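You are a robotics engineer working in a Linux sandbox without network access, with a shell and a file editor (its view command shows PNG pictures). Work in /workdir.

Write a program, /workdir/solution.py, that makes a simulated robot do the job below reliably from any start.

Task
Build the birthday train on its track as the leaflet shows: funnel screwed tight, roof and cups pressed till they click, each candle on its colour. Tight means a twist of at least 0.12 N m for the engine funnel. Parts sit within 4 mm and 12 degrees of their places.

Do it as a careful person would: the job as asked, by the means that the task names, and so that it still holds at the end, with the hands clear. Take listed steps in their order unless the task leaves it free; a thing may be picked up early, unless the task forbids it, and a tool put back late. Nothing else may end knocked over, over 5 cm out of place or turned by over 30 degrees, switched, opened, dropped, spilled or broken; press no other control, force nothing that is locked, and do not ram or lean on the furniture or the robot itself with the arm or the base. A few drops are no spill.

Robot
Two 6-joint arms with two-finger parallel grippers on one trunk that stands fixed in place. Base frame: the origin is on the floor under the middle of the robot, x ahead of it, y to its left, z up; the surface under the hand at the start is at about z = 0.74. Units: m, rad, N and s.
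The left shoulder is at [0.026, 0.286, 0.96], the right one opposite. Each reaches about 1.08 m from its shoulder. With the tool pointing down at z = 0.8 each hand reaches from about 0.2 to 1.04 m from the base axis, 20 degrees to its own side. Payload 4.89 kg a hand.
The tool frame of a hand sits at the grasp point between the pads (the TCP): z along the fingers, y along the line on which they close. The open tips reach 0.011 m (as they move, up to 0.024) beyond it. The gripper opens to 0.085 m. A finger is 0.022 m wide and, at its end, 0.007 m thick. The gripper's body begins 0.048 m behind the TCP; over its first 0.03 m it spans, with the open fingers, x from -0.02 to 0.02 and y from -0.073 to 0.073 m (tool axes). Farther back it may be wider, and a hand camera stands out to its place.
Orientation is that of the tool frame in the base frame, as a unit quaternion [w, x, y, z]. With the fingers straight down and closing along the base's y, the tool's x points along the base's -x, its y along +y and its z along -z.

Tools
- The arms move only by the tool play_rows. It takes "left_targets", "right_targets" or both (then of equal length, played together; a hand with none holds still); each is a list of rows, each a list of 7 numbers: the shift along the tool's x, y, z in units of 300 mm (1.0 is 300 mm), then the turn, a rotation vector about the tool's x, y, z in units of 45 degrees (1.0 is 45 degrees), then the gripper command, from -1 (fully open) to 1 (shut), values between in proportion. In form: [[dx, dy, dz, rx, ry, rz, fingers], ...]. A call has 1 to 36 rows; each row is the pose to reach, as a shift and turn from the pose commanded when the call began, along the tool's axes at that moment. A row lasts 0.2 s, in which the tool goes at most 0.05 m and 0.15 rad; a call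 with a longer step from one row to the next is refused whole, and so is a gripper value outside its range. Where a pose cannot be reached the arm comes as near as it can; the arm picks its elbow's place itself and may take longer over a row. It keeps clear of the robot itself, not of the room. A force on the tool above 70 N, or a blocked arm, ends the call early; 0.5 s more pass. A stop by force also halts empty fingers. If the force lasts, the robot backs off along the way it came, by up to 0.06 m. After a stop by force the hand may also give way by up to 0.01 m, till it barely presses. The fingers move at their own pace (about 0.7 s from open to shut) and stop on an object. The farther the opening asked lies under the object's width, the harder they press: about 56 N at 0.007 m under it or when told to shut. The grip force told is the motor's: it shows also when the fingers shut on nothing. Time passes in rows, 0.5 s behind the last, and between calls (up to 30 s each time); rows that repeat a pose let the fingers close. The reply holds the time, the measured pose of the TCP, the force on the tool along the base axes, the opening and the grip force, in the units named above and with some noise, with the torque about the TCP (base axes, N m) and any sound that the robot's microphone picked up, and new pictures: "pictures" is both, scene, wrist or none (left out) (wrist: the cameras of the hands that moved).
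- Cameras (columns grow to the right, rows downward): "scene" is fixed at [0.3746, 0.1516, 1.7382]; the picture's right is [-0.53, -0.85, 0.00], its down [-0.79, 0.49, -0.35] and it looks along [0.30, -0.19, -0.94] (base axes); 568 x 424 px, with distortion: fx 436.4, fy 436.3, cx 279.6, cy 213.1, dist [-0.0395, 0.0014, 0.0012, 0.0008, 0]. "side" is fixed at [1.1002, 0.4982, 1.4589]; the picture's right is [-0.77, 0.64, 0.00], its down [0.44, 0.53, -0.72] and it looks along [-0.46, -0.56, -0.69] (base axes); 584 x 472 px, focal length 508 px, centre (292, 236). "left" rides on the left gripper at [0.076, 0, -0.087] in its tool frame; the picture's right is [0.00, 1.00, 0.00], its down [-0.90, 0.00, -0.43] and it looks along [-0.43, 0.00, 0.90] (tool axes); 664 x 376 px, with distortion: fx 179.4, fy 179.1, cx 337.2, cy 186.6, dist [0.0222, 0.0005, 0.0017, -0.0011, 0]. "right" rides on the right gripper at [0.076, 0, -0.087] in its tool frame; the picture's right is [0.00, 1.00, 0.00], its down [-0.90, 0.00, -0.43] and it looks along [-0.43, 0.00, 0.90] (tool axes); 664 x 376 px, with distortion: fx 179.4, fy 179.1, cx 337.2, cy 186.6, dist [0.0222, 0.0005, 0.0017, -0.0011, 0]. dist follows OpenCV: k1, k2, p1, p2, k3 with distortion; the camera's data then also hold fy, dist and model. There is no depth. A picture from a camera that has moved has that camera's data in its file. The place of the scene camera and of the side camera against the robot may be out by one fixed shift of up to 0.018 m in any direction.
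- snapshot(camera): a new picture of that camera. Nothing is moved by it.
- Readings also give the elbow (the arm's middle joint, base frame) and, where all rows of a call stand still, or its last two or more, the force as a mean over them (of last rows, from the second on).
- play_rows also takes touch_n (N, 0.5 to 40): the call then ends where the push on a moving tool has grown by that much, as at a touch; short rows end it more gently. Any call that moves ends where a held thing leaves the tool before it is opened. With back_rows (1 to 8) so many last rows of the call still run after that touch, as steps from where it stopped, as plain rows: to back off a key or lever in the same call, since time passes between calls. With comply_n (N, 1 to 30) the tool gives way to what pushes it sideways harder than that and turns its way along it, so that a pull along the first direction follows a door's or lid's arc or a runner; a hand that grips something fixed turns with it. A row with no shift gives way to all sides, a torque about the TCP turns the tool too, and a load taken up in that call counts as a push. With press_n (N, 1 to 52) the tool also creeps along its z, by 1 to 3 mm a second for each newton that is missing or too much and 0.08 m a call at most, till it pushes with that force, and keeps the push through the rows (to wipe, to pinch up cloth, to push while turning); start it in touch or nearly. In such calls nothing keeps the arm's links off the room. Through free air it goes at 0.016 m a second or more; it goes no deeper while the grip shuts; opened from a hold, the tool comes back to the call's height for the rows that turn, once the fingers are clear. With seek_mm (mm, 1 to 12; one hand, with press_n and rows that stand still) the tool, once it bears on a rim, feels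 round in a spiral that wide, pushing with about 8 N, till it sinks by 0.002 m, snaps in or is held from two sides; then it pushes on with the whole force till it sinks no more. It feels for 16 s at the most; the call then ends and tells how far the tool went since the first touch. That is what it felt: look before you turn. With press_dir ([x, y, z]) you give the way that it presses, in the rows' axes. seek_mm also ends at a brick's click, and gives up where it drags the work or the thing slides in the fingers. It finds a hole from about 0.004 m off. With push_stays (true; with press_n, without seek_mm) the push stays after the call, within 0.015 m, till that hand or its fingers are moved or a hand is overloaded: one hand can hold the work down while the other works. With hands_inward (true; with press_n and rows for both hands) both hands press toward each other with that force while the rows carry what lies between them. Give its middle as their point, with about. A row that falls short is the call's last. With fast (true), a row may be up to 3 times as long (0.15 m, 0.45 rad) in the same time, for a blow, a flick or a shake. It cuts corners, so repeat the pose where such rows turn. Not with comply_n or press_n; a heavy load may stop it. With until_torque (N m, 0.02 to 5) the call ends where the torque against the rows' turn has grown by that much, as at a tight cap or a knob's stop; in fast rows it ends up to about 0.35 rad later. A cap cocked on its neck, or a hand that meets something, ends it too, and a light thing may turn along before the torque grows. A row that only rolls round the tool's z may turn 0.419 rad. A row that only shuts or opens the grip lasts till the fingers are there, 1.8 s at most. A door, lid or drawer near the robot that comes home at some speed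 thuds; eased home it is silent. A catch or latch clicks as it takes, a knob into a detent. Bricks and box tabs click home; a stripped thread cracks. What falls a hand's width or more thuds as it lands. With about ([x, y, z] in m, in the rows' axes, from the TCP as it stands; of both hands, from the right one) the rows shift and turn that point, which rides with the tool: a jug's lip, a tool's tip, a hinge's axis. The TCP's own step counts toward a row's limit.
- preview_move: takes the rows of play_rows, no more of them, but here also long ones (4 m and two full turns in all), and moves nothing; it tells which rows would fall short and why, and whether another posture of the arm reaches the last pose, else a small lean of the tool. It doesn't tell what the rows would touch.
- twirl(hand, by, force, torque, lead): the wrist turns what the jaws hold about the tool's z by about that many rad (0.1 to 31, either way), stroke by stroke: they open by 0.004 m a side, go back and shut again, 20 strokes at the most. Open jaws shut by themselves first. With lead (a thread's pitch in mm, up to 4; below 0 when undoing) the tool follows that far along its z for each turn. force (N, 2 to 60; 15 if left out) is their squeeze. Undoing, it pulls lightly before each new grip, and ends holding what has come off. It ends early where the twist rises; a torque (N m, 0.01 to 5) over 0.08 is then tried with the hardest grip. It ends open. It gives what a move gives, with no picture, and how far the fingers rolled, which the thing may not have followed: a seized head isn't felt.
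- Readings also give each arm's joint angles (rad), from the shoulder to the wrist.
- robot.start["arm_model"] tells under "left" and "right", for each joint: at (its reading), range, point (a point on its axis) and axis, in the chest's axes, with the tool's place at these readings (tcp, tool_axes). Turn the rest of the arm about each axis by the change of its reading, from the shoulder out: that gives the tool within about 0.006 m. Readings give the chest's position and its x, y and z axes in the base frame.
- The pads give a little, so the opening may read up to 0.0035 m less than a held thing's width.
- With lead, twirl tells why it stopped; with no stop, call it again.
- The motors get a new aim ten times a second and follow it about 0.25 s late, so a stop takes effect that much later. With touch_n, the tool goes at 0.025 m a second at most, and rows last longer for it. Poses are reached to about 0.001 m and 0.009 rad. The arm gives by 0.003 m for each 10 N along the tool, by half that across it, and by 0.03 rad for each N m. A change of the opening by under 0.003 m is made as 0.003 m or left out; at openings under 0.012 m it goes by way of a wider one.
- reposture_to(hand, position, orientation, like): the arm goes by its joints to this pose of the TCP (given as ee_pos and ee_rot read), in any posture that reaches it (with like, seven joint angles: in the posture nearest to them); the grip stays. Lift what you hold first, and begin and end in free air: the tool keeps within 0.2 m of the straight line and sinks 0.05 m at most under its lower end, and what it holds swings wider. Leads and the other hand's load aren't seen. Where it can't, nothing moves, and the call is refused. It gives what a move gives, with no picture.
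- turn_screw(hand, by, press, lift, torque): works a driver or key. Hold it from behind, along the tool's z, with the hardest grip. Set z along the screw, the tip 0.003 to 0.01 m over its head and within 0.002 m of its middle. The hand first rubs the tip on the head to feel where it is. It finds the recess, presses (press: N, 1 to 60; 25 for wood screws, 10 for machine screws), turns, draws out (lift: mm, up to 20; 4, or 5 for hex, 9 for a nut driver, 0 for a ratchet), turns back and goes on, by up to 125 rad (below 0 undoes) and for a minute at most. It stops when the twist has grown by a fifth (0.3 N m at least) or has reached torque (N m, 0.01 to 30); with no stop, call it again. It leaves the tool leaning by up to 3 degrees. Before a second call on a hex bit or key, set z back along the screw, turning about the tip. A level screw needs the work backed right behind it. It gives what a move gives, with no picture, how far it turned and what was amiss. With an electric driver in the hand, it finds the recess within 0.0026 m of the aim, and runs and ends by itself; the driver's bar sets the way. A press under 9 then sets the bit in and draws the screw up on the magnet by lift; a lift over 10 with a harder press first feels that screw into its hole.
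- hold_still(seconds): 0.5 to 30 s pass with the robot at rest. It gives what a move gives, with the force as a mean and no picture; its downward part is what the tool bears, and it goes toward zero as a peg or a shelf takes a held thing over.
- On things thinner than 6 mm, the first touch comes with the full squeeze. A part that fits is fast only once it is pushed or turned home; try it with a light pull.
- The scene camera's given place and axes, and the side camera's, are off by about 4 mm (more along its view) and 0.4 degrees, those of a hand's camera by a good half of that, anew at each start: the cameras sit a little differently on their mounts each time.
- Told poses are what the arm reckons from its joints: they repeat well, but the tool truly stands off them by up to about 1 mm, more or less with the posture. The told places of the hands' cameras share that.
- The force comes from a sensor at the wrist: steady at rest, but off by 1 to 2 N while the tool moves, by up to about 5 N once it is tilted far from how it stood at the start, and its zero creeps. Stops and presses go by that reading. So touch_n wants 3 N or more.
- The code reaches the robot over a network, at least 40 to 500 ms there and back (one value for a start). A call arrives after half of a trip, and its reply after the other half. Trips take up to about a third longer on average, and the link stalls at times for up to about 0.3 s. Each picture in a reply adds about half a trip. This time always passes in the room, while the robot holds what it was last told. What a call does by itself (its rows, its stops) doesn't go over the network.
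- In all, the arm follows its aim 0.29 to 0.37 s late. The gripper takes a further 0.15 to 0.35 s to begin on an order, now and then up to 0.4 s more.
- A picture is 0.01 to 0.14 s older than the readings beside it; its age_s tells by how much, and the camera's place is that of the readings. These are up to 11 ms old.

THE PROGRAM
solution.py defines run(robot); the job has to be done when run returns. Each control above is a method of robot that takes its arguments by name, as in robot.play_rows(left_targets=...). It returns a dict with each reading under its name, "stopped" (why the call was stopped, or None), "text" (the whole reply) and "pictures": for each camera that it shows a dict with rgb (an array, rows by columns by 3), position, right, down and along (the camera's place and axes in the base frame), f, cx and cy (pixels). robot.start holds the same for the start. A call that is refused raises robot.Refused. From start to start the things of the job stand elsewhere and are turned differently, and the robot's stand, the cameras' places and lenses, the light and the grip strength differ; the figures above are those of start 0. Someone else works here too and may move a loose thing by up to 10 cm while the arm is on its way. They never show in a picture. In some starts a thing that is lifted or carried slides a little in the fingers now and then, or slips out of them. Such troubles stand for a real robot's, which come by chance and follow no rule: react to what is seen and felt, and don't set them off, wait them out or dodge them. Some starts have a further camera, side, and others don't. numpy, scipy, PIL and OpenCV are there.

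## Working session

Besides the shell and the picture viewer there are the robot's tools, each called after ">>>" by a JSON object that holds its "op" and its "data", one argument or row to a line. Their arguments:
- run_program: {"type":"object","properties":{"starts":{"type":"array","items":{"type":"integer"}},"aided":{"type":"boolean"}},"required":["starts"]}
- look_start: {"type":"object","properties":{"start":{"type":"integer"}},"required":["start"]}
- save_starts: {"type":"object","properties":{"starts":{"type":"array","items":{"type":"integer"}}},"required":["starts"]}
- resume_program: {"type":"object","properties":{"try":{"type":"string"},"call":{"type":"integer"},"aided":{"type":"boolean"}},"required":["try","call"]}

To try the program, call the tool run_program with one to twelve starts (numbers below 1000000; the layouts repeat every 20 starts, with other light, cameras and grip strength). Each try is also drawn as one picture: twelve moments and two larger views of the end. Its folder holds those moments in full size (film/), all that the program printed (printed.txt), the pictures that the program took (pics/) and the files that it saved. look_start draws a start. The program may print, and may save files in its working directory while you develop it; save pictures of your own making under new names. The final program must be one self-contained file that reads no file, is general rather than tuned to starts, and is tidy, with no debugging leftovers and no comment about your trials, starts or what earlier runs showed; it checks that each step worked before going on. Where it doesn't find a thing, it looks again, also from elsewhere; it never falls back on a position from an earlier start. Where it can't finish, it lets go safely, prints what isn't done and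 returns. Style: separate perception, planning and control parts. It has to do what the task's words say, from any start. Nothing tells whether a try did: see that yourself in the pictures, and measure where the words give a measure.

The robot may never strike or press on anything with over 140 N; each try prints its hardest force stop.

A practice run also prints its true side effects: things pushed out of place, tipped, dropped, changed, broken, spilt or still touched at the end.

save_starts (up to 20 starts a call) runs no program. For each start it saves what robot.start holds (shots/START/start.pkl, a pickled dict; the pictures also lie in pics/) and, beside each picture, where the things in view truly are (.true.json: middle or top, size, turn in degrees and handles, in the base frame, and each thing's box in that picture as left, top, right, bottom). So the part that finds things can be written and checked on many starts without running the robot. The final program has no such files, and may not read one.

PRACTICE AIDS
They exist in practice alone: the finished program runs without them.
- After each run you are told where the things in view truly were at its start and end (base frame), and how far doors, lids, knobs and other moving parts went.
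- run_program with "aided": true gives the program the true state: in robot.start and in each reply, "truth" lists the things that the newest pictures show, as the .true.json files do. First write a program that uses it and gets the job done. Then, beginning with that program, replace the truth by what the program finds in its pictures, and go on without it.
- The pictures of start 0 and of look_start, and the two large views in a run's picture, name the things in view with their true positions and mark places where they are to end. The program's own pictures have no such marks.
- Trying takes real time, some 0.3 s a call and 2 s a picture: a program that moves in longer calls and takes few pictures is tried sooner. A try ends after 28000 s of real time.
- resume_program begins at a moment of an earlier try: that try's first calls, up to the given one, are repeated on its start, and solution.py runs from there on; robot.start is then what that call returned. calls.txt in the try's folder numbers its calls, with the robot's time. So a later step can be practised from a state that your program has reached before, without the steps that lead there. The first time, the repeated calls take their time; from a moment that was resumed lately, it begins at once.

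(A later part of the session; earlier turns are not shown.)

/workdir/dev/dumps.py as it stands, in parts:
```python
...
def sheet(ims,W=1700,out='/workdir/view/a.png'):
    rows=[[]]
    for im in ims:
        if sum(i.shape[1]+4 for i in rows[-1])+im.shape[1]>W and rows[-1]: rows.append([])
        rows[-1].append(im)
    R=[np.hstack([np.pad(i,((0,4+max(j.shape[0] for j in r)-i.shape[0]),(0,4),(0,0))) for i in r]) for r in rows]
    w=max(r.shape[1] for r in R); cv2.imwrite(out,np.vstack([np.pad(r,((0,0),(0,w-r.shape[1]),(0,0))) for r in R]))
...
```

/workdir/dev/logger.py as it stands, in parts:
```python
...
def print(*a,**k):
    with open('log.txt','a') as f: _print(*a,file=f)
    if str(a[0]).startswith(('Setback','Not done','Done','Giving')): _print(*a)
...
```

```bash
cd /workdir; cat src/e_world.py src/g_control.py
```

```text
# =============================================================================
# Perception: the things on the table
# =============================================================================

FOUND, PRESENT, GLIMPSED = 0.58, 0.42, 0.3
MATCHED, WELL_MATCHED, RECOGNISED = 0.42, 0.62, 1.25
ON_TABLE, IN_HOLE, ANYHOW = spread(5, 0.6, 0.4, 6), spread(3, 0.6, 0.3, 4), spread(6, 6, 12, 12)
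ROUGHLY, IN_SEAT, ASKEW = spread(8, 0.6, 0.1, 6), spread(2, 1.5, 3, 5), spread(2, 1, 1.5, 3)
CAMERA_SPREAD = np.repeat([2.5 * MM, 0.3 * DEG], 3)
STEADY_GRIP, SLID_GRIP, SWUNG_GRIP = (np.array([0.4 * MM, 0.3 * MM, slide * MM, 0.5 * DEG, swing * DEG, 0.4 * DEG])
                                      for slide, swing in ((0.4, 0.5), (3, 0.5), (3, 8)))


class Thing:
    """One thing; its pose is kept relative to its `base`, which is a thing, a hand or None."""

    def __init__(self, name, kind):
        self.name, self.kind, self.solid = name, kind, kind.solid
        self.base = self.local = self.last_seen = None
        self.firm = False

    @property
    def pose(self):
        return self.local if self.base is None else self.base.pose @ self.local

    @property
    def known(self):
        return self.local is not None and (self.base is None or self.base.known)

    @property
    def middle(self):
        return apply(self.pose, self.solid.centre)

    @property
    def is_askew(self):
        return self.base is None and (self.pose[2, 2] < 0.98 or self.pose[2, 3] > TABLE_Z + 6 * MM)

    def put(self, T, base=None):
        self.base, self.local = base, T if base is None else inverse(base.pose) @ T

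    def forget(self):
        if self.known:
            self.last_seen = self.middle
        self.base = self.local = None

    def body(self, T, uncertainty, *frame):
        return Body([(self.solid, np.eye(4))], T, uncertainty, *frame)


def standing_fit(thing, views, others):
    """Fit a thing that stands about where it is believed to; it may lean, or face the other way."""
    upright = IN_HOLE if thing.base else ON_TABLE
    steps = sliding_steps(2 * MM, 3 * DEG) if thing.base else sliding_steps(4 * MM, 6 * DEG)
    facings = [thing.pose] + [thing.pose @ pose(rotation=turn_z(np.pi))] * (thing.kind.turns == 1)
    likely = [thing.pose] + [Pattern(views[-1:], thing.solid, T, others).climb(steps, 8)[1] for T in facings]
    around = [shifted(likely[1], (x, y, 0)) for x, y in arc((0, 0), 5 * MM, 0, 300, 6)]
    body = best_fit(views, [thing.body(T, upright) for T in likely], others)
    if body.match < WELL_MATCHED:
        body = best_fit(views, [thing.body(T, upright) for T in [body.pose] + around], others)
    if body.match < WELL_MATCHED:
        leaning = best_fit(views, [thing.body(T, ANYHOW) for T in [body.pose] + likely], others)
        body = leaning if leaning.match > body.match + 0.1 else body
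    return body


def merit_of(body, views, others):
    """How well edges and colours bear out a loose body, less a penalty if it floats or is sunk in the table."""
    solid = body.members[0][0]
    height = lowest(solid, body.pose) - TABLE_Z
    floats = height > 3 * MM and not touches(solid, body.pose, others, 3 * MM)
    return body.match + Pattern(views, solid, body.pose, others).score() - 0.3 * floats - 50 * max(-height - 2 * MM, 0)


class World:
    """All things of the kit, and where they are believed to be."""

    def __init__(self):
        self.track, self.leaflet = Thing("track", TRACK), Thing("leaflet", LEAFLET)
        self.chassis, self.boiler, self.cab = Thing("chassis", CHASSIS), Thing("boiler", BOILER), Thing("cab", CAB)
        self.roof, self.funnel = Thing("roof", ROOF), Thing("funnel", FUNNEL)
        self.wagons = {colour: Thing(f"{colour} wagon", kind) for colour, kind in WAGONS.items()}
        self.candles = {colour: Thing(f"{colour} candle", kind) for colour, kind in CANDLES.items()}
        self.cups = [Thing(f"cup {k + 1}", CUP) for k in range(4)]
        self.figures = {"orange": Thing("sun", SUN), "green": Thing("number", NUMBER)}
        self.racks = {Thing("candle rack", CANDLE_RACK): (list(self.candles.values()), CANDLE_HOLES),
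                      Thing("figure rack", FIGURE_RACK): (list(self.figures.values()), FIGURE_HOLES)}
        self.things = [self.track, self.leaflet, *self.racks, self.chassis, *self.wagons.values(), self.boiler,
                       self.cab, self.roof, *self.figures.values(), *self.candles.values(), *self.cups, self.funnel]

    def solids(self, *without):
        return [(t.solid, t.pose) for t in self.things if t.known and t not in without]

    def missing(self):
        return [t for t in self.things if not t.known]

    def firm_group(self, thing):
        """The lowest thing that this one is firmly joined to, and all that is firm on that."""
        while thing.firm:
            thing = thing.base
        group = [thing]
        for member in group:
            group += [t for t in self.things if t.firm and t.base is member]
        return group

    def find_missing(self, views):
        """Search the views for all unknown things, large ones first."""
        racked = [*self.candles.values(), *self.figures.values()]
        for thing in self.things:
            if not thing.known:
                find = (self.find_leaflet if thing is self.leaflet else self.find_rack if thing in self.racks
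                        else self.find_in_rack if thing in racked else self.find_on_table)
                find(thing, views)

    def find_on_table(self, thing, views):
        kind, others = thing.kind, self.solids(thing)
        guesses = [(view, T) for view in views for spot in blobs(view, kind, others) for T in poses_at(kind, np.eye(4), spot)]
        score, T = best_match(thing.solid, guesses, others)
        if score > FOUND:
            thing.put(T)
        return thing.known

    def sightings(self, thing, views, middle, reach):
        """Spots where the views show a lost thing's colour, and no other thing that has moved there."""
        for view in views:
            self.refresh(view)
        return stray_spots(views, thing.kind, self.solids(thing), middle, reach, reach / 50)

    def find_anyhow(self, thing, views, spot):
        """Find a thing in any attitude, from close views all round a spot."""
        others = self.solids(thing)
        for centre in stray_spots(views, thing.kind, others, spot, 0.05, 3 * MM)[:1]:
            poses = likely_poses(thing.kind, views, others, centre)
            upright = [pose(T[:3, 3] * (1, 1, 0) + TABLE_Z * UP, turn_onto(T[:3, 2], UP) @ T[:3, :3])
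                       for T in poses if T[2, 2] > 0.9 and T[2, 3] < TABLE_Z + 6 * MM]
            bodies = [thing.body(T, ON_TABLE) for T in upright] + [thing.body(T, ANYHOW) for T in poses]
            for body in bodies:
                fit_bodies(views, [body], others, (9, 6, 4, 3, 2.5))
            merits = [merit_of(body, views, others) + 0.1 * (k < len(upright)) for k, body in enumerate(bodies)]
            log("anyhow", thing, views, bodies, merits, spot, self)
            if max(merits, default=0) > RECOGNISED:
                thing.put(bodies[np.argmax(merits)].pose)
        return thing.known

    def find_rack(self, rack, views):
        """The racks look alike, so each is told by what stands in it."""
        inside = [thing for thing in self.racks[rack][0] if thing.local is None or thing.base is rack]
        others, matches = self.solids(rack), []
        for view in views:
            for spot in blobs(view, rack.kind, others):
                score, T = best_match(rack.solid, [(view, T) for T in poses_at(rack.kind, np.eye(4), spot)], others)
                if score > PRESENT:
                    filled = np.mean([self.in_holes(thing, rack, T, [view])[0] for thing in inside] or [score])
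                    log("rack", rack, T, score, filled)
                    matches += [(score + filled, T)] if filled > GLIMPSED else []
        if matches:
            rack.put(max(matches, key=lambda match: match[0])[1])
            for thing in inside:
                self.find_in_rack(thing, views)
        return rack.known

    def in_holes(self, thing, rack, rack_pose, views):
        """The best (score, pose) of a thing in the holes of a rack."""
        others = self.solids(thing, rack, *self.racks[rack][0]) + [(rack.solid, rack_pose)]
        yaws = (0, np.pi) if thing.kind.turns == 1 else (0,)
        poses = [rack_pose @ pose(np.array(hole) * MM, turn_z(yaw)) for hole in self.racks[rack][1] for yaw in yaws]
        patterns = [Pattern([view], thing.solid, T, others) for view in views for T in poses]
        climbs = [(p.climb(sliding_steps(3 * MM, 0)[:2], 4)[0], p.pose) for p in patterns if p.visible > 0.4]
        return max(climbs, key=lambda pair: pair[0], default=(0.0, None))

    def find_in_rack(self, thing, views):
        for rack, (contents, _) in self.racks.items():
            if thing in contents and rack.known:
                score, T = self.in_holes(thing, rack, rack.pose, views)
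                if score > PRESENT:
                    thing.put(T, rack)
        return thing.known

    def find_leaflet(self, leaflet, views):
        """The leaflet stands somewhere behind the track and faces it."""
        if not self.track.known:
            return
        guesses = [self.track.pose @ pose((x * MM, y * MM, 0), turn_z(yaw * DEG))
                   for x in range(-160, 161, 40) for y in (80, 130, 180) for yaw in (-10, 0, 10)]
        view = max(views, key=lambda v: Pattern([v], LEAFLET_PRINTS, guesses[len(guesses) // 2]).area)
        score, T = best_match(LEAFLET_PRINTS, [(view, T) for T in guesses], self.solids())
        if score > FOUND:
            leaflet.put(T)

    def read_leaflet(self, view):
        """The wagons' and the figures' colours from front to rear, or None if they are not clear."""
        T = Pattern([view], LEAFLET_PRINTS, self.leaflet.pose).climb(sliding_steps(6 * MM, 2 * DEG), 12)[1]
        body = Body([(LEAFLET_PRINTS, np.eye(4))], T, spread(8, 1, 0.3, 3))
        fit_bodies([view], [body], self.solids(self.leaflet), spans=(9, 6, 4))
        window = np.mgrid[-8:9:2, -4:5:2].reshape(2, -1).T
        orders = []
        for colours, spots in ((self.wagons, LEAFLET_WAGONS), (self.figures, LEAFLET_FIGURES)):
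            pixels = view.project(apply(body.pose, np.array([on_leaflet(window + spot) for spot in spots]) * MM))
            share = {colour: view.sample(view.colour_map(colour), pixels).mean(1) for colour in colours}
            ranked = sorted((sum(share[c][k] for k, c in enumerate(order)), order)
                            for order in itertools.permutations(colours))
            if ranked[-1][0] - ranked[-2][0] < 0.15:
                return None
            orders.append(ranked[-1][1])
        self.leaflet.put(body.pose)
        return orders

    def refresh(self, view):
        """Forget the loose things that a view shows to be gone, and search it for them."""
        gone = []
        for thing in self.things:
            if thing.known and thing.base is None and thing is not self.leaflet:
                pattern = Pattern([view], thing.solid, thing.pose, self.solids(thing), 18)
                if pattern.visible > 0.6 and pattern.area > 120:
                    if pattern.climb(sliding_steps(3 * MM, 4 * DEG), 3)[0] < PRESENT:
                        gone.append((thing, thing.pose))
        for thing, old_pose in gone:
            thing.forget()
            if not (self.find_rack if thing in self.racks else self.find_on_table)(thing, [view]):
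                thing.put(old_pose)

    def camera_error(self, thing, views):
        """The error of the camera that took views from all round a thing, or None if the thing is not seen."""
        body = thing.body(thing.pose, ROUGHLY)
        error = fit_bodies(views, [body], self.solids(thing), (12, 8, 5, 3, 2.5), CAMERA_SPREAD)
        if body.match < MATCHED:
            return None
        thing.put(body.pose)
        return error

    def measure(self, things, views, uncertainty, focus=None):
        """Fit things, each with what is firm on it, to the views; tells whether the first one matched."""
        groups = [self.firm_group(thing) for thing in things]
        bodies = [Body([(t.solid, inverse(g[0].pose) @ t.pose) for t in g], g[0].pose, uncertainty,
                       focus=focus if g[0] is self.track else None) for g in groups]
        fit_bodies(views, bodies, self.solids(*itertools.chain(*groups)))
        if bodies[0].match < MATCHED:
            return False
        for group, body in zip(groups, bodies):
            if body.match > 0.33:
                group[0].put(body.pose, group[0].base)
        return True

    def measure_loose(self, thing, views):
        """Measure a thing that is only roughly known; tells whether it was seen."""
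        if thing.base in self.racks:
            self.measure_loose(thing.base, views)
        others = self.solids(thing)
        if thing.is_askew:
            T = Pattern(views, thing.solid, thing.pose, others).climb(sliding_steps(2 * MM, 3 * DEG), 8)[1]
            body = best_fit(views, [thing.body(guess, ASKEW) for guess in (thing.pose, T)], others)
        else:
            body = standing_fit(thing, views, others)
        seen = body.match > MATCHED and not body.is_refuted
        if seen:
            thing.put(body.pose, thing.base)
        return seen

    def measure_held(self, part, view, grasp):
        """Measure how a part sits between the pads; it may have slid down, or swung about their middle.

        The picture of a thin part, which is seen edge on, does not tell that.
        """
        hand, others = part.base, self.solids(part)
        view.blockers = view.blockers[:1]
        y, pivot = hand.pose[:3, 1], apply(hand.pose, grasp.pivot)
        z = unit(UP - y * y[2])
        axes = np.column_stack([np.cross(y, z), y, z])

        def fit(uncertainty, moves):
            guesses = [nudged(part.pose, np.r_[-slide * MM * z, swing * DEG * y], pivot) for slide, swing in moves]
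            return best_fit([view], [part.body(T, uncertainty, axes, pivot) for T in guesses], others)

        body = fit(STEADY_GRIP, [(0, 0)])
        bodies = [body]
        for uncertainty, moves, margin in ((SLID_GRIP, itertools.product((0, 4, 8, 12), [0]), 0.08),
                                           (SWUNG_GRIP, itertools.product((0, 6), (0, -12, 12, -24, 24)), 0.12)):
            if grasp.width > THIN and body.match < 0.78:
                slipped = fit(uncertainty, moves)
                bodies.append(slipped)
                body = slipped if slipped.match > max(body.match + margin, MATCHED) else body
        log("inhand", hand, part, bodies, body, view, self)
        if not body.is_refuted:
            part.put(body.pose, hand)
        view.blockers.append((part.solid, part.pose))
        return not body.is_refuted

    def sits(self, part, views):
        """Whether the views show a part where it is believed to sit on its base, which is measured anew."""
        if part.base:
            self.measure([part.base], views, IN_HOLE, part.middle)
        group = self.firm_group(part)
        body = Body([(t.solid, inverse(part.pose) @ t.pose) for t in group], part.pose, IN_SEAT)
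        fit_bodies(views, [body], self.solids(*group), (9, 6, 4, 2.5))
        log("placed", part, body, views, self)
        distance = np.linalg.norm(apply(body.pose, part.solid.centre) - part.middle)
        angle = np.linalg.norm(rotvec_of(inverse(part.pose) @ body.pose) * (1, 1, part.kind.turns != ROUND))
        return not body.is_refuted and distance < 3.5 * MM and angle < 8 * DEG


# =============================================================================
# Control: one hand
# =============================================================================

CLEAR_Z = TABLE_Z + 0.14


def tool_of(reading, side):
    w, x, y, z = reading[f"{side}_ee_rot"]
    return pose(reading[f"{side}_ee_pos"], Rotation.from_quat([x, y, z, w]).as_matrix())


def camera_of(picture):
    u, _, vt = np.linalg.svd(np.column_stack([picture["right"], picture["down"], picture["along"]]))
    return pose(picture["position"], u @ vt)


class Link:
    """The connection to the robot, its newest readings, and whether a click was heard."""

    def __init__(self, robot):
        self.robot, self.reading, self.clicked = robot, robot.start, False

    def call(self, name, **arguments):
        try:
            self.reading = getattr(self.robot, name)(**arguments)
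        except self.robot.Refused as refusal:
            raise Setback(f"the robot refused {name}: {refusal}") from refusal
        self.clicked |= bool(re.search("heard.*(snap|click)", self.reading["text"]))
        return self.reading


class Hand:
    """One arm with its gripper and camera."""
    known = True

    def __init__(self, link, side):
        start = link.reading
        self.link, self.side = link, side
        self.arm = Arm(start["arm_model"][side], pose(start["chest position"], np.array(start["chest axes"]).T))
        self.mount = inverse(self.pose) @ camera_of(start["pictures"][side])
        self.told_mount = self.mount[:3, :3]
        self.home = self.arm.tool_pose((0.42, np.copysign(0.52, self.arm.base[1]), TABLE_Z + 0.33))
        self.asked_gap, self.load = FULL_GAP, None

    @property
    def pose(self):
        return tool_of(self.link.reading, self.side)

    @property
    def gap(self):
        return self.link.reading[f"{self.side}_finger_gap"]

    @property
    def force(self):
        return np.array(self.link.reading[f"{self.side}_force"])

    @property
    def spread(self):
        """The widest that the fingers are or are about to be."""
        return max(self.gap, self.asked_gap)

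    @property
    def shape(self):
        return hand_shape(round(self.spread / MM))

    @property
    def is_gripping(self):
        return self.gap > self.asked_gap + 2 * MM

    def over(self, part, tool, room=0.02):
        """The tool pose over `tool` at which the fingertips are clear of a part."""
        return self.arm.within_reach(backed(tool, highest(part.solid, part.pose) + room - lowest(self.shape, tool)))

    def is_above(self, T):
        return abs(T[2, 1]) < 0.8 and is_within(self.pose, backed(T, self.pose[2, 3] - T[2, 3]), 0.025, 12 * DEG)

    def play(self, poses, **options):
        """Go through tool poses in one call; tells why it stopped early, if it did."""
        steps = inverse(self.pose) @ np.array(poses)
        fingers = float(np.clip(1 - 2 * self.asked_gap / FULL_GAP, -1, 1))
        rows = [[*(T[:3, 3] / 0.3).tolist(), *(rotvec_of(T) / (45 * DEG)).tolist(), fingers] for T in steps]
        stopped = self.link.call("play_rows", **{f"{self.side}_targets": rows}, **options)["stopped"]
        if self.load and not self.is_gripping:
            raise Setback(f"the {self.load.name} slipped out of the fingers")
        return stopped

    def follow(self, corners, look=False):
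        """Go from corner to corner through free air; may end with a picture, which it returns."""
        fast = self.load is None
        rows, last = [], self.pose
        for corner in corners:
            across = np.linalg.norm((corner - last)[:2, 3]) > 0.03 or not is_within(last, corner, np.inf, 0.3)
            limits = (0.09, 0.3) if fast and across else (0.045, 0.135)
            if not is_within(last, corner, 0.2 * MM, 0.1 * DEG):
                rows += thinned([last] + self.arm.between(last, corner, 6 * MM), *limits)
                rows += rows[-1:]
                last = corner
        rows += [rows[-1] if rows else last] * (look or not rows)
        while rows:
            count = next((k for k, T in enumerate(rows) if k == 36 or not is_within(self.pose, T, np.inf, 2.6)), len(rows))
            chunk, rows = rows[:count], rows[count:]
            stopped = self.play(chunk, fast=fast, pictures="wrist" if look and not rows else "none")
            if stopped:
                raise Setback(f"the {self.side} hand was stopped: {stopped}")
        return self.view() if look else None

    def rise(self):
        self.follow([self.arm.within_reach(raised(self.pose, max(CLEAR_Z + 5 * MM - self.pose[2, 3], 0)))])

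    def move(self, goal):
        """A short move, corrected until the hand stands at the goal."""
        for _ in range(2):
            if not is_within(self.pose, goal, 0.4 * MM, 0.3 * DEG):
                self.follow([goal])

    def feel(self, goal, step, force):
        """Move straight until the goal or a touch; tells whether something was touched."""
        rows = line(self.pose, goal, step)
        return any(self.play(rows[k:k + 36], touch_n=force) for k in range(0, len(rows), 36))

    def press(self, force, direction=-UP, **options):
        """Push with a force for a moment."""
        self.play([self.pose] * 5, press_n=force, press_dir=(unit(direction) @ self.pose[:3, :3]).tolist(), **options)

    def twirl(self, angle, lead, torque):
        """Turn a part on its thread; tells how far the fingers rolled, and whether the torque was reached."""
        text = self.link.call("twirl", hand=self.side, by=angle, force=20, torque=torque, lead=lead)["text"]
        self.asked_gap = self.gap
        rolled = re.search(r"fingers rolled: (-?[\d.]+)", text)
        return float(rolled[1]) if rolled else 0.0, "torque asked" in text

    def set_gap(self, gap):
        if abs(gap - self.asked_gap) > 0.5 * MM:
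            self.asked_gap = gap
            self.play([self.pose])

    def view(self):
        picture = self.link.reading["pictures"][self.side]
        tool = pose(self.pose[:3, 3], camera_of(picture)[:3, :3] @ self.told_mount.T)
        view = View(picture, tool @ self.mount, [(finger_shapes(round(self.gap / MM)), tool)])
        if self.load:
            view.blockers.append((self.load.solid, self.load.pose))
        return view

    def facing(self, target, direction, roll, distance, angle=10 * DEG):
        """The tool pose from which the camera sees a point, `angle` off the tool's axis toward the fingers."""
        T = self.arm.tool_pose(target - 0.1 * direction, direction, roll)
        sight = self.mount[:3, 3] + distance * np.array([-np.sin(angle), 0, np.cos(angle)])
        return self.arm.tool_pose(target - T[:3, :3] @ sight, direction, self.arm.slack_and_roll(T)[1])


def is_within(A, B, distance, angle):
    return np.linalg.norm((A - B)[:3, 3]) <= distance and (A[:3, :3] * B[:3, :3]).sum() >= 1 + 2 * np.cos(angle)


def thinned(path, distance, angle):
    """The fewest poses of a dense path (its start left out) whose steps keep within limits."""
    kept = [path[0]]
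    for T, following in zip(path[1:], path[2:]):
        if not is_within(kept[-1], following, distance, angle):
            kept.append(T)
    return kept[1:] + path[-1:]


def line(A, B, step):
    """Poses from A (left out) straight to B."""
    shift, spin = (B - A)[:3, 3], rotvec_of(inverse(A) @ B)
    count = 1 + int(max(np.linalg.norm(shift) / step, np.linalg.norm(spin) / 0.13))
    return [pose(A[:3, 3] + s * shift, A[:3, :3] @ turn(s * spin)) for s in np.linspace(0, 1, count + 1)[1:]]
```

```bash
cd /workdir; ls runs/022_start46 | grep -v '^d0' | head -80; ls runs/022_start46/film runs/022_start46/pics | tail -70; cat dev/dumps.py; cat dev/logger.py
```

```text
calls.txt
film
film.png
log.txt
ov001_pick_chassis.jpg
ov002_inhand_chassis.jpg
ov003_target_chassis.jpg
ov004_placed_chassis.jpg
ov005_pick_cab.jpg
ov006_inhand_cab.jpg
ov007_target_cab.jpg
ov008_placed_cab.jpg
ov009_pick_boiler.jpg
ov010_inhand_boiler.jpg
ov011_target_boiler.jpg
ov012_placed_boiler.jpg
ov013_pick_funnel.jpg
ov014_inhand_funnel.jpg
ov015_placed_funnel.jpg
ov016_pick_funnel.jpg
ov017_inhand_funnel.jpg
ov018_target_funnel.jpg
ov019_pick_roof.jpg
ov020_inhand_roof.jpg
ov021_target_roof.jpg
ov022_placed_roof.jpg
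ov023_pick_pink_wagon.jpg
ov024_inhand_pink_wagon.jpg
ov025_target_pink_wagon.jpg
ov026_placed_pink_wagon.jpg
ov027_pick_teal_wagon.jpg
ov028_inhand_teal_wagon.jpg
ov029_target_teal_wagon.jpg
ov030_placed_teal_wagon.jpg
ov031_pick_yellow_wagon.jpg
ov032_inhand_yellow_wagon.jpg
ov033_target_yellow_wagon.jpg
ov034_placed_yellow_wagon.jpg
ov035_pick_purple_wagon.jpg
ov036_inhand_purple_wagon.jpg
ov037_target_purple_wagon.jpg
ov038_placed_purple_wagon.jpg
ov039_pick_cup_1.jpg
ov040_inhand_cup_1.jpg
ov041_target_cup_1.jpg
ov042_placed_cup_1.jpg
ov043_pick_cup_2.jpg
ov044_inhand_cup_2.jpg
ov045_target_cup_2.jpg
ov046_placed_cup_2.jpg
ov047_pick_cup_3.jpg
ov048_inhand_cup_3.jpg
ov049_target_cup_3.jpg
ov050_placed_cup_3.jpg
ov051_pick_cup_4.jpg
ov052_inhand_cup_4.jpg
ov053_target_cup_4.jpg
ov054_placed_cup_4.jpg
ov055_pick_pink_candle.jpg
ov056_inhand_pink_candle.jpg
ov057_target_pink_candle.jpg
ov058_placed_pink_candle.jpg
ov059_pick_teal_candle.jpg
ov060_inhand_teal_candle.jpg
ov061_target_teal_candle.jpg
ov062_placed_teal_candle.jpg
ov063_pick_yellow_candle.jpg
ov064_inhand_yellow_candle.jpg
ov065_target_yellow_candle.jpg
ov066_placed_yellow_candle.jpg
ov067_pick_purple_candle.jpg
ov068_inhand_purple_candle.jpg
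ov069_target_purple_candle.jpg
ov070_placed_purple_candle.jpg
ov071_pick_number.jpg
ov072_inhand_number.jpg
ov073_target_number.jpg
ov074_inhand_number.jpg
ov075_target_number.jpg
ov076_inhand_number.jpg
438_left.json
438_left.png
439_left.json
439_left.png
440_left.json
440_left.png
441_left.json
441_left.png
442_left.json
442_left.png
443_left.json
443_left.png
444_left.json
444_left.png
446_left.json
446_left.png
447_left.json
447_left.png
448_left.json
448_left.png
449_left.json
449_left.png
450_left.json
450_left.png
451_left.json
451_left.png
452_left.json
452_left.png
453_left.json
453_left.png
454_left.json
454_left.png
455_left.json
455_left.png
456_left.json
456_left.png
457_left.json
457_left.png
458_left.json
458_left.png
459_left.json
459_left.png
460_left.json
460_left.png
461_left.json
461_left.png
462_left.json
462_left.png
463_left.json
463_left.png
464_left.json
464_left.png
466_left.json
466_left.png
467_left.json
467_left.png
468_left.json
468_left.png
469_left.json
469_left.png
470_left.json
470_left.png
471_left.json
471_left.png
472_left.json
472_left.png
473_left.json
473_left.png
474_left.json
474_left.png
exec(open('/workdir/dev/lib2.py').read())
def log(*a): pass
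class FakeHand:
    known=True; base=None; firm=False
    def __init__(s,T): s.pose=T
def load_dump(f):
    d=pickle.load(open(f,'rb')); w=World(); N={t.name:t for t in w.things}
    held=None; views=[]
    for n,(base,local,P,firm,built) in d['world'].items():
        t=N[n]; t.base,t.local,t.firm=N.get(base),local,firm
        if base in('left','right'): t.base=FakeHand(P@inverse(local)); held=t
    for v in d['views']:
        p=dict(v['pic']); p['rgb']=cv2.imdecode(p['png'],1)
        V=View(p,v['camera'],[(finger_shapes(round(v['gap']/MM)),v['tool'])]); V.tool=v['tool']; V.gap=v['gap']
        if held: V.blockers.append((held.solid,v['tool']@held.local))
        views.append(V)
    return w,N,views,held
def fv(v,k=1000,d=2): return '('+' '.join(f'{x*k:.{d}f}' for x in v)+')'
def dd(A,B): return fv(A[:3,3]-B[:3,3])+fv(rotvec_of(A[:3,:3]@B[:3,:3].T),57.3)
def diag(view,bodies,others,s=2,name='',half=None):
    """green: inlier, yellow: found off, red: not found"""
    im=cv2.resize(np.clip(view.rgb[...,::-1]*150,0,255).astype(np.uint8),None,fx=s,fy=s,interpolation=cv2.INTER_CUBIC); allp=[]
    for b,v,T,e in body_edges([view],bodies,others):
        P=bodies[b].pose@T; found,w=find_edges(view,e,P,2.5); px=view.project(apply(P,e.points)); miss=np.linalg.norm(found-px,axis=1); allp.append(px)
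        for p,m,ww,sd in zip(px,miss,w,e.sides):
            u=((p+.5)*s-.5).round().astype(int)
            c=(0,0,255) if ww<.04 else (0,255,0) if m<.9 else (0,255,255)
            if sd[0]==sd[1]: c=(255,100,0) if c!=(0,255,0) else (255,255,0)
            im[u[1]:u[1]+2,u[0]:u[0]+2]=c
    if allp:
        a=np.vstack(allp); lo=np.maximum((a.min(0)-12)*s,0).astype(int); hi=((a.max(0)+12)*s).astype(int); im=im[lo[1]:hi[1],lo[0]:hi[0]].copy()
    cv2.putText(im,name,(2,12),0,0.45,(0,0,255),1)
    return im
def sheet(ims,W=1700,out='/workdir/view/a.png'):
    rows=[[]]
    for im in ims:
        if sum(i.shape[1]+4 for i in rows[-1])+im.shape[1]>W and rows[-1]: rows.append([])
        rows[-1].append(im)
    R=[np.hstack([np.pad(i,((0,4+max(j.shape[0] for j in r)-i.shape[0]),(0,4),(0,0))) for i in r]) for r in rows]
    w=max(r.shape[1] for r in R); cv2.imwrite(out,np.vstack([np.pad(r,((0,0),(0,w-r.shape[1]),(0,0))) for r in R]))
def group_body(w,t,unc=None,focus=None):
    g=w.firm_group(t); return Body([(x.solid,inverse(g[0].pose)@x.pose) for x in g],g[0].pose,ON_TABLE if unc is None else unc,focus=focus),g
class FH:
    load=None
    def __init__(s,side,arm): s.side=side; s.arm=Arm.__new__(Arm); s.arm.__dict__.update(arm)
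    def is_above(s,T): return False
def load_state(f):
    st=pickle.load(open(f,'rb')); w=World(); N={t.name:t for t in w.things}
    for n,(base,local,P,firm,built) in st['world'].items():
        t=N[n]; t.base,t.local,t.firm=N.get(base),local,firm
    H=[FH(s,h[0]) for s,h in zip(('left','right'),st['hands'])]
    return w,N,H,steps_of(w,*st['orders'])
tl=lambda T:round(np.degrees(np.arccos(np.clip(-T[2,2],-1,1))))
import pickle, time
_N=[0]
_print=print
def print(*a,**k):
    with open('log.txt','a') as f: _print(*a,file=f)
    if str(a[0]).startswith(('Setback','Not done','Done','Giving')): _print(*a)
def _f(v,k=1000,d=2): return '('+' '.join(f'{x*k:.{d}f}' for x in v)+')'
def _d(A,B):
    return _f(A[:3,3]-B[:3,3])+_f(rotvec_of(A[:3,:3]@B[:3,:3].T),57.3)
def _ov(view,placed,centre,half=70,s=3,name=''):
    pts=[]
    for i,(so,T) in enumerate(placed):
        if np.linalg.norm(apply(T,so.centre)-centre)>so.radius+.06: continue
        e=visible_edges(view,so,T,placed[:i]+placed[i+1:],most=400)
        if len(e.points): pts.append(view.project(apply(T,e.points)))
    c=view.project(np.array(centre)); lo=np.clip(c-half,0,np.maximum(view.size-2*half,0)).astype(int); hi=lo+2*half
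    im=np.clip(view.rgb[lo[1]:hi[1],lo[0]:hi[0],::-1]*150,0,255).astype(np.uint8)
    im=cv2.resize(im,None,fx=s,fy=s,interpolation=cv2.INTER_CUBIC)
    for P in pts:
        for u in ((P-lo+.5)*s-.5).round().astype(int):
            if 0<=u[0]<im.shape[1] and 0<=u[1]<im.shape[0]: im[u[1],u[0]]=(0,255,0)
    cv2.putText(im,name,(2,12),0,0.45,(0,0,255),1)
    return im
def _save(name,views,placed,centre,**k):
    _N[0]+=1
    cv2.imwrite(f'ov{_N[0]:03d}_{name.replace(" ","_")}.jpg',np.hstack([_ov(v,placed,centre,name=name,**k) for v in views]))
def _extra(hand):
    t=hand.link.reading['text'].split('\n')
    return ' | '.join(l for l in t if not l.startswith(('left','right','chest','t:'))).replace("the force on the tool changed by as much as was asked; the commanded pose now lies on the row's line, as far along as the tool got",'touch')[:300]
_fit=fit_bodies; LAST={}
def fit_bodies(views,bodies,*a,**k):
    old=[b.pose for b in bodies]; r=_fit(views,bodies,*a,**k)
    LAST['fit']=' '.join(f'm{b.match:.2f}{_d(b.pose,o)}' for b,o in zip(bodies,old)); return r
_bf=best_fit
def best_fit(views,gs,*a,**k):
    old=[b.pose for b in gs]; r=_bf(views,gs,*a,**k)
    LAST['fit']=' '.join(f'*m{b.match:.2f}{_d(b.pose,o)}' if b is r else f'm{b.match:.2f}' for b,o in zip(gs,old)); return r
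def log(what,*a):
    if what=='calibrate':
        hand,target,views,e=a; print('CAL',hand.side,target.name,LAST['fit'],e is not None and _f(e[:3,3])+_f(rotvec_of(e),57.3))
    elif what=='leaflet':
        print('LEAF',a[1],LAST['fit']); _dump('leaf',[a[0]],a[2])
    elif what=='setback':
        b=LAST['b']; b.hands=b.crew.hands; print('  SETBACK call',CALLS[0],'t',b.link.reading['t'],[(h.side,h.load and h.load.name,_f(h.pose[:3,3],1,3),h.gap,h.asked_gap) for h in b.hands],_extra(b.hands[0]))
    elif what=='survey': print('SURVEY missing',[t.name for t in a[0].missing()])
    elif what=='search':
        print('  search missing',[t.name for t in a[0].missing()]); _dump('search',[a[2]],a[0])
    elif what=='rack': print('    rack',a[0].name,_f(a[1][:3,3],1,3),'%.2f %.2f'%a[2:])
    elif what=='spot': print('    spot',_f(a[0],1,3),'%.3f'%a[1])
    elif what=='anyhow':
        t,views,bodies,merits,spot,world=a; o=np.argsort(merits)[::-1]
        print('  anyhow',t.name,len(views),*['%.2f/%.2f up%.2f'%(merits[k],bodies[k].match,bodies[k].pose[2,2]) for k in o[:5]],len(o) and _f(apply(bodies[o[0]].pose,t.solid.centre),1,3),'cpu %.0f'%time.process_time(),flush=True)
        _save('anyhow '+t.name,views,world.solids(t)+(bodies[o[0]].placed() if len(o) else []),spot,half=50); _dump('anyhow',views,world,(t.name,spot,len(o) and bodies[o[0]].pose))
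    elif what=='move':
        if VERBOSE: print('    move',_d(a[0].pose,a[1]))
    elif what=='pick':
        part,views,seen,world=a; print('--',part.name,'seen',seen,LAST['fit'],_f(part.pose[:3,3],1,3)); _save('pick '+part.name,views,world.solids(),part.middle); _dump('pick',views,world)
    elif what=='grip':
        hand,tr=a; print('  grip',hand.side,tr.grasp.grip.axis,'tilt %.0f gap %.1f'%(np.degrees(np.arccos(min(1,-hand.pose[2,2]))),hand.gap*1000),'F',_f(hand.force,1,1),'N',hand.link.reading[hand.side+'_grasp_force'],'' if tr.step.base else 'STOPOVER')
    elif what=='inhand':
        hand,part,bodies,body,view,world=a; d=inverse(hand.pose); c=pose(part.solid.centre)
        print('  inhand',*['%sm%.2f%s'%('*'*(b is body),b.match,_d(d@b.pose@c,part.local@c)) for b in bodies],'gap %.1f'%(hand.gap*1000)); _save('inhand '+part.name,[view],body.placed()+world.solids(part),part.middle); _dump('inhand',[view],world,hand.pose)
    elif what=='target':
        step,views,seen,world=a; print('  target',seen,LAST['fit']); _save('target '+step.part.name,views,world.solids(step.part),step.goal()[:3,3]); _dump('target',views,world)
    elif what in('felt','sought','pressed','twirled'):
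        hand,T=a[:2]; r=hand.link.reading; print('  '+what,_d(hand.pose,T),'F',_f(hand.force,1,1),'M',r[hand.side+'_wrist_torque'],'gap %.1f'%(hand.gap*1000),_extra(hand))
    elif what=='placed':
        p,b,views,world=a; c=pose(p.solid.centre); print('  placed' if len(views)<3 else '  final',p.name,'m%.2f'%b.match,'REFUTED'*int(b.is_refuted),_d(inverse(world.track.pose)@b.pose@c,inverse(world.track.pose)@p.pose@c),_f((inverse(world.track.pose)@b.pose)[:2,3],d=1) if p.kind.coupling else '')
        if len(views)<3: _save('placed '+p.name,views,world.solids(p)+b.placed(),p.middle); _dump('placed',views,world)
    elif what=='inspect':
        _dump('inspect',a[2],a[0]); _save('inspect',a[2],a[0].solids(),apply(a[0].track.pose,(.22,0,0)),half=180,s=1)
    elif what=='begin':
        b=a[0]; steps=b.steps; b.hands=b.crew.hands
        if LAST.get('call')==CALLS[0]: return
        LAST['call']=CALLS[0]; print('  t',b.link.reading['t'],'cpu %.0f'%time.process_time(),'call',CALLS[0],flush=True)
        pickle.dump(dict(world=_state(b.world),hands=[(h.arm.__dict__,h.mount,h.told_mount,h.home,h.asked_gap) for h in b.hands],
            done=[s.done for s in steps],orders=([s.part.name.split()[0] for s in steps[5:9]],[s.part.kind.colour for s in steps[:-3:-1]])),open(f'state{CALLS[0]}.pkl','wb'))
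VERBOSE=0; CALLS=[0]
def _state(world): return {t.name:(getattr(t.base,'name',getattr(t.base,'side',None)),t.local,t.pose if t.known else None,t.firm,None) for t in world.things}
def _dump(name,views,world,extra=None):
    pickle.dump(dict(world=_state(world),extra=extra,views=[dict(pic=v.pic,camera=v.camera,gap=v.gap,tool=v.blockers[0][1]) for v in views]),open(f'd{_N[0]:03d}_{name}_{CALLS[0]}.pkl','wb'))
_view=Hand.view
def _view2(s):
    v=_view(s); p=s.link.reading['pictures'][s.side]; v.pic={k:p[k] for k in('f','fy','cx','cy','dist')}; v.pic['png']=cv2.imencode('.jpg',p['rgb'],[1,97,cv2.IMWRITE_JPEG_SAMPLING_FACTOR,cv2.IMWRITE_JPEG_SAMPLING_FACTOR_444])[1]; v.gap=s.gap; return v
Hand.view=_view2
_call=Link.call
def _call2(s,name,**k):
    r=_call(s,name,**k); CALLS[0]+=1
    if 'heard' in r['text'] and 'snap' not in r['text']: print('   HEARD',[l for l in r['text'].split('\n') if 'heard' in l],'call',CALLS[0])
    return r
Link.call=_call2
_bi=Builder.__init__
def _bi2(s,robot): _bi(s,robot); LAST['b']=s
Builder.__init__=_bi2
```

```bash
cd /workdir; grep -n "" runs/022_start46/calls.txt | sed -n 314,366p | cut -c1-260; python - <<'E'
import cv2,numpy as np,glob
fs=sorted(glob.glob('runs/022_start46/ov07[1-7]*'))
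print(fs)
ims=[cv2.imread(f) for f in fs]
exec(open('dev/dumps.py').read())
sheet(ims,1700)
E
```

```text
314:314 722.1 s play_rows
315:315 725.3 s play_rows
316:316 727.8 s play_rows
317:317 729.2 s play_rows
318:318 731.1 s play_rows
319:319 733.5 s play_rows
320:320 735.4 s play_rows
321:321 736.5 s play_rows
322:322 738.2 s play_rows
323:323 739.8 s play_rows
324:324 741.5 s play_rows
325:325 742.6 s play_rows
326:326 744.5 s play_rows
327:327 745.8 s play_rows
328:328 747.5 s play_rows
329:329 748.7 s play_rows
330:330 766.0 s play_rows
331:331 767.3 s play_rows
332:332 768.4 s play_rows
333:333 769.9 s play_rows
334:334 771.5 s play_rows
335:335 773.2 s play_rows
336:336 774.3 s play_rows
337:337 776.4 s play_rows
338:338 777.6 s play_rows
339:339 779.3 s play_rows
340:340 780.6 s play_rows
341:341 797.9 s play_rows
342:342 799.1 s play_rows
343:343 800.3 s play_rows
344:344 801.8 s play_rows
345:345 803.4 s play_rows
346:346 805.1 s play_rows
347:347 806.2 s play_rows
348:348 808.3 s play_rows
349:349 809.5 s play_rows
350:350 811.2 s play_rows
351:351 812.5 s play_rows
352:352 831.2 s play_rows
353:353 832.4 s play_rows
354:354 833.5 s play_rows
355:355 834.6 s play_rows
356:356 836.6 s play_rows
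357:357 839.4 s play_rows
358:358 841.2 s play_rows
359:359 842.3 s play_rows
360:360 844.8 s play_rows
361:361 847.6 s play_rows
362:362 849.8 s play_rows
363:363 852.2 s play_rows
364:364 854.4 s play_rows
365:365 858.1 s play_rows
366:366 860.9 s play_rows
['runs/022_start46/ov071_pick_number.jpg', 'runs/022_start46/ov072_inhand_number.jpg', 'runs/022_start46/ov073_target_number.jpg', 'runs/022_start46/ov074_inhand_number.jpg', 'runs/022_start46/ov075_target_number.jpg', 'runs/022_start46/ov076_inhand_number.jpg', 'runs/022_start46/ov077_target_number.jpg']
```

View /workdir/view/a.png

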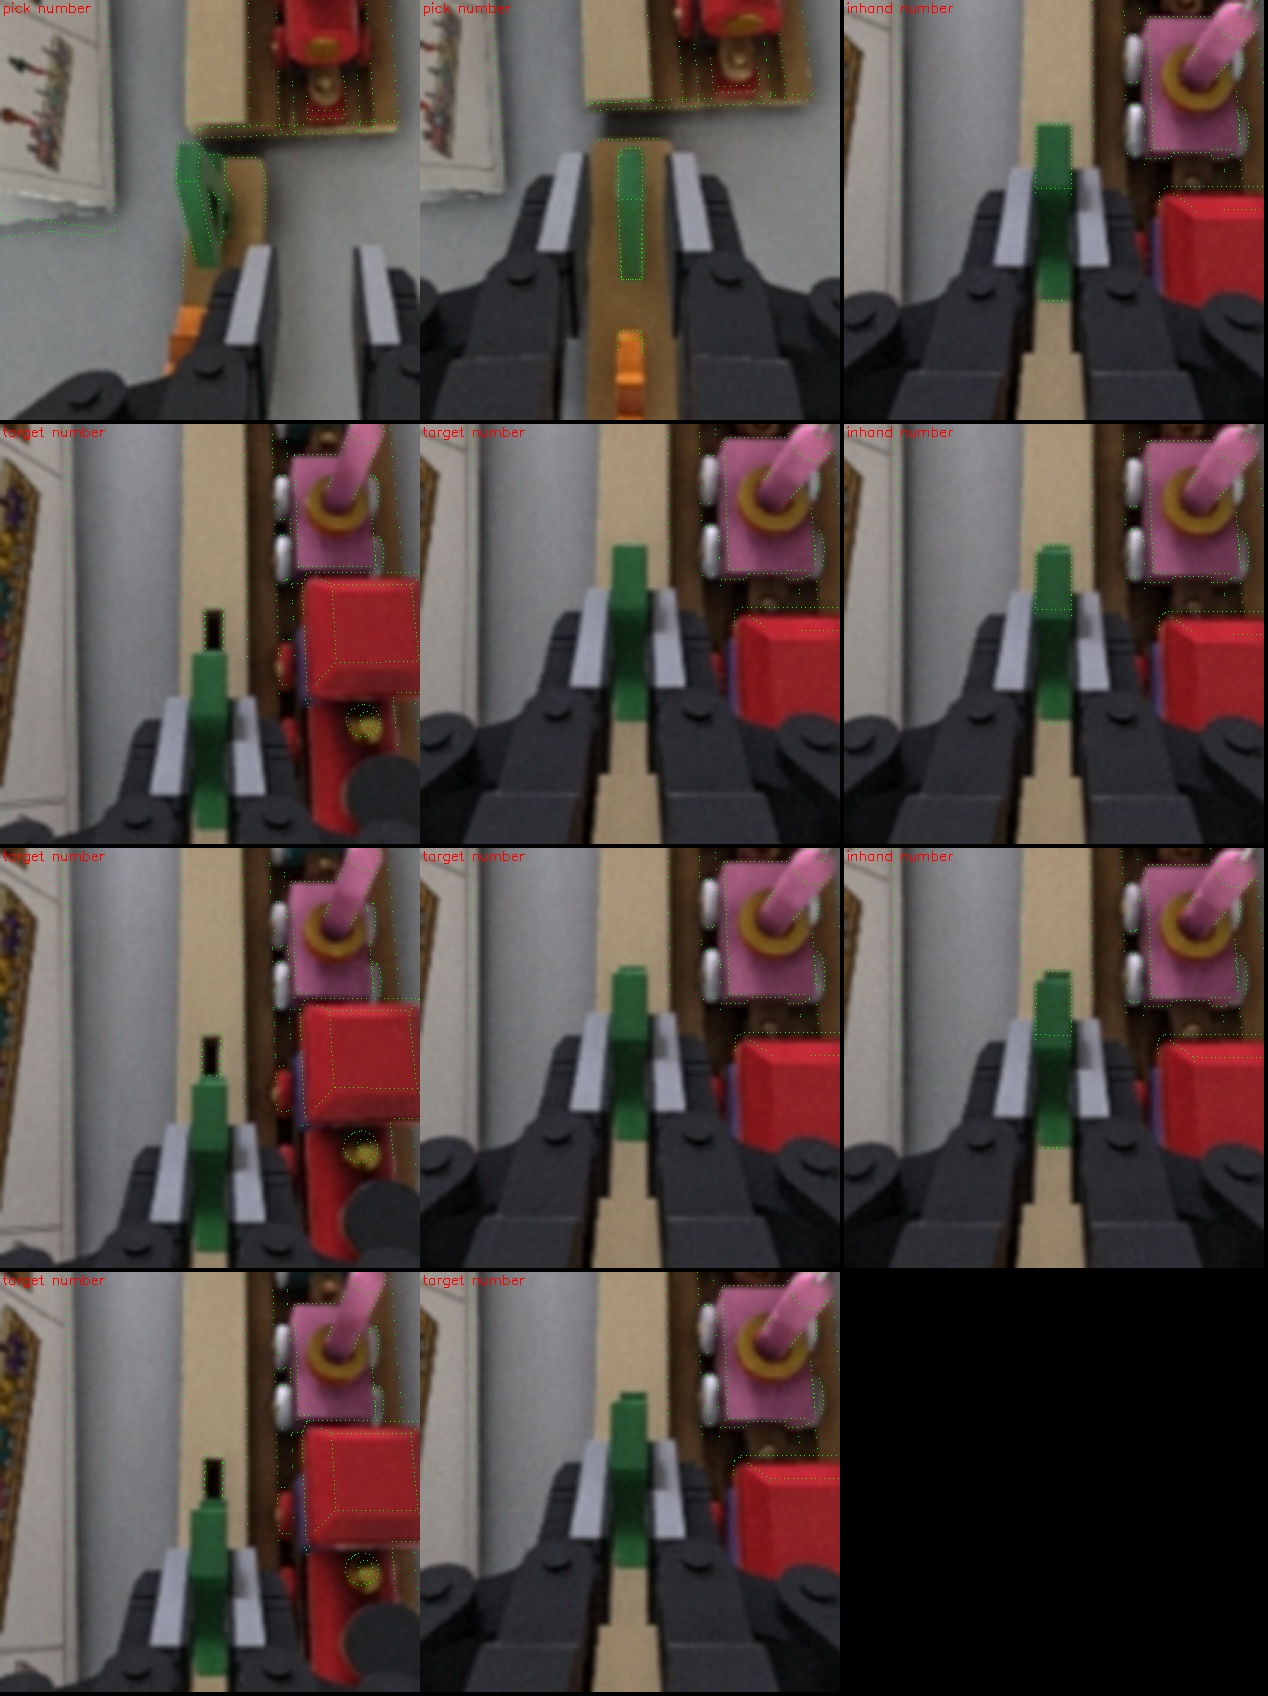

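```bash
cd /workdir; cat dev/seq.py; python dev/seq.py number 019 020 021 022 | cut -c1-260; python dev/seq.py sun 019 020 021 022 | cut -c1-260
```

```text
import sys,re,glob
# seq.py part runs...: insertion sequences that needed a remedy
for f in [f for p in sys.argv[2:] for f in sorted(glob.glob(f'/workdir/runs/{p}*/log.txt'))]:
    part=None; seq=[]
    for l in list(open(f))+['-- x seen']:
        if l.startswith(('-- ','  placed','  t ')):
            if part and sys.argv[1] in part and any(s[0] in 'PS' for s in seq): print(f.split('/')[-2][1:],part[:6],' '.join(seq))
            seq=[]; m=re.match(r'-- (.*) seen',l); part=m and m[1]
        elif l.startswith(('  felt','  sought')):
            m=re.search(r'\((\S+) (\S+) (\S+?)\)',l); F=re.search(r'F \((\S+) (\S+) (\S+?)\)',l)
            seq.append(('f' if 'felt' in l else 'S' if 'since the first' in l or 'sank' in l else 'P')+'%.1f,%.1f,%.1f'%tuple(map(float,m.groups()))+('[%.0f,%.0f]'%(float(F[1]),float(F[2])) if 'sought' in l else '')+'*'*('snap' in l))
19_start18 number f0.1,-0.5,12.1 f0.1,-0.6,12.0 P0.1,-0.7,-0.7[-2,-1] f0.3,-0.1,-0.4
19_start21 number f0.5,0.4,12.8 f0.4,0.4,12.8 P0.3,0.3,12.8[-1,0] f0.2,0.2,12.7 S0.6,-0.3,-0.2[1,-1] f0.5,-0.2,-0.2
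19_start25 number f-0.1,0.0,12.3 f-0.2,0.1,11.9 P0.1,0.0,-0.5[-2,1] f0.1,0.0,-0.5
19_start25 number f0.5,-0.1,12.8 f0.5,-0.1,12.8 P0.5,-0.1,12.8[-1,-2] f0.3,-0.1,12.7 S2.0,1.1,-0.3[-5,-5] f1.6,0.9,-0.3
19_start26 number f0.2,0.8,14.7 f0.1,0.9,14.6 P-0.0,0.8,14.6[-1,0] f-0.1,0.5,1.9
19_start28 number f-0.1,-0.1,19.1 P-0.0,0.3,19.0[-0,1] f0.2,0.2,19.0 S2.3,2.3,5.7[-0,0] f2.1,2.2,5.7
21_start34 number f0.5,0.6,12.7 f0.1,-0.1,12.4 P-0.1,0.4,3.8[0,-0] f-0.2,0.4,-0.2
22_start41 number f0.4,0.2,12.9 f-0.1,-0.3,12.3 P0.2,-0.2,8.6[0,0] f0.2,0.2,-0.1
22_start43 number f-0.2,-0.1,12.8 f-0.2,-0.1,12.3 P-0.5,-0.2,-0.0[-2,1] f-0.3,-0.2,-0.0
22_start46 number f-0.1,-0.8,13.7 f0.1,-0.0,13.3 P0.1,0.3,13.2[-3,0] f0.2,0.1,13.3 S0.1,1.2,11.9[-2,0] f0.3,1.0,12.2 f0.3,-0.5,12.2 f0.3,-0.2,12.2 P0.3,0.1,12.1[-2,1] f0.6,-0.1,12.2 S2.7,4.2,10.7[-8,3] f3.1,3.9,10.8 f0.0,0.3,11.4 f0.0,0.5,11.3 P0.0,0.7,11.3[-3
19_start26 sun f0.2,0.8,12.9 f0.3,0.5,13.1 P-0.1,1.0,0.1[-1,0] f0.1,0.9,0.1
21_start34 sun f-1.2,1.0,13.2 f-1.1,0.9,13.4 P-1.2,0.8,13.0[2,-0] f-1.0,0.5,12.8 S-1.8,0.8,0.4[0,0] f-1.8,0.9,0.3
22_start40 sun f0.1,0.1,12.7 f0.1,0.1,12.6 P0.1,-0.0,-0.1[-2,0] f0.4,-0.1,0.0
```

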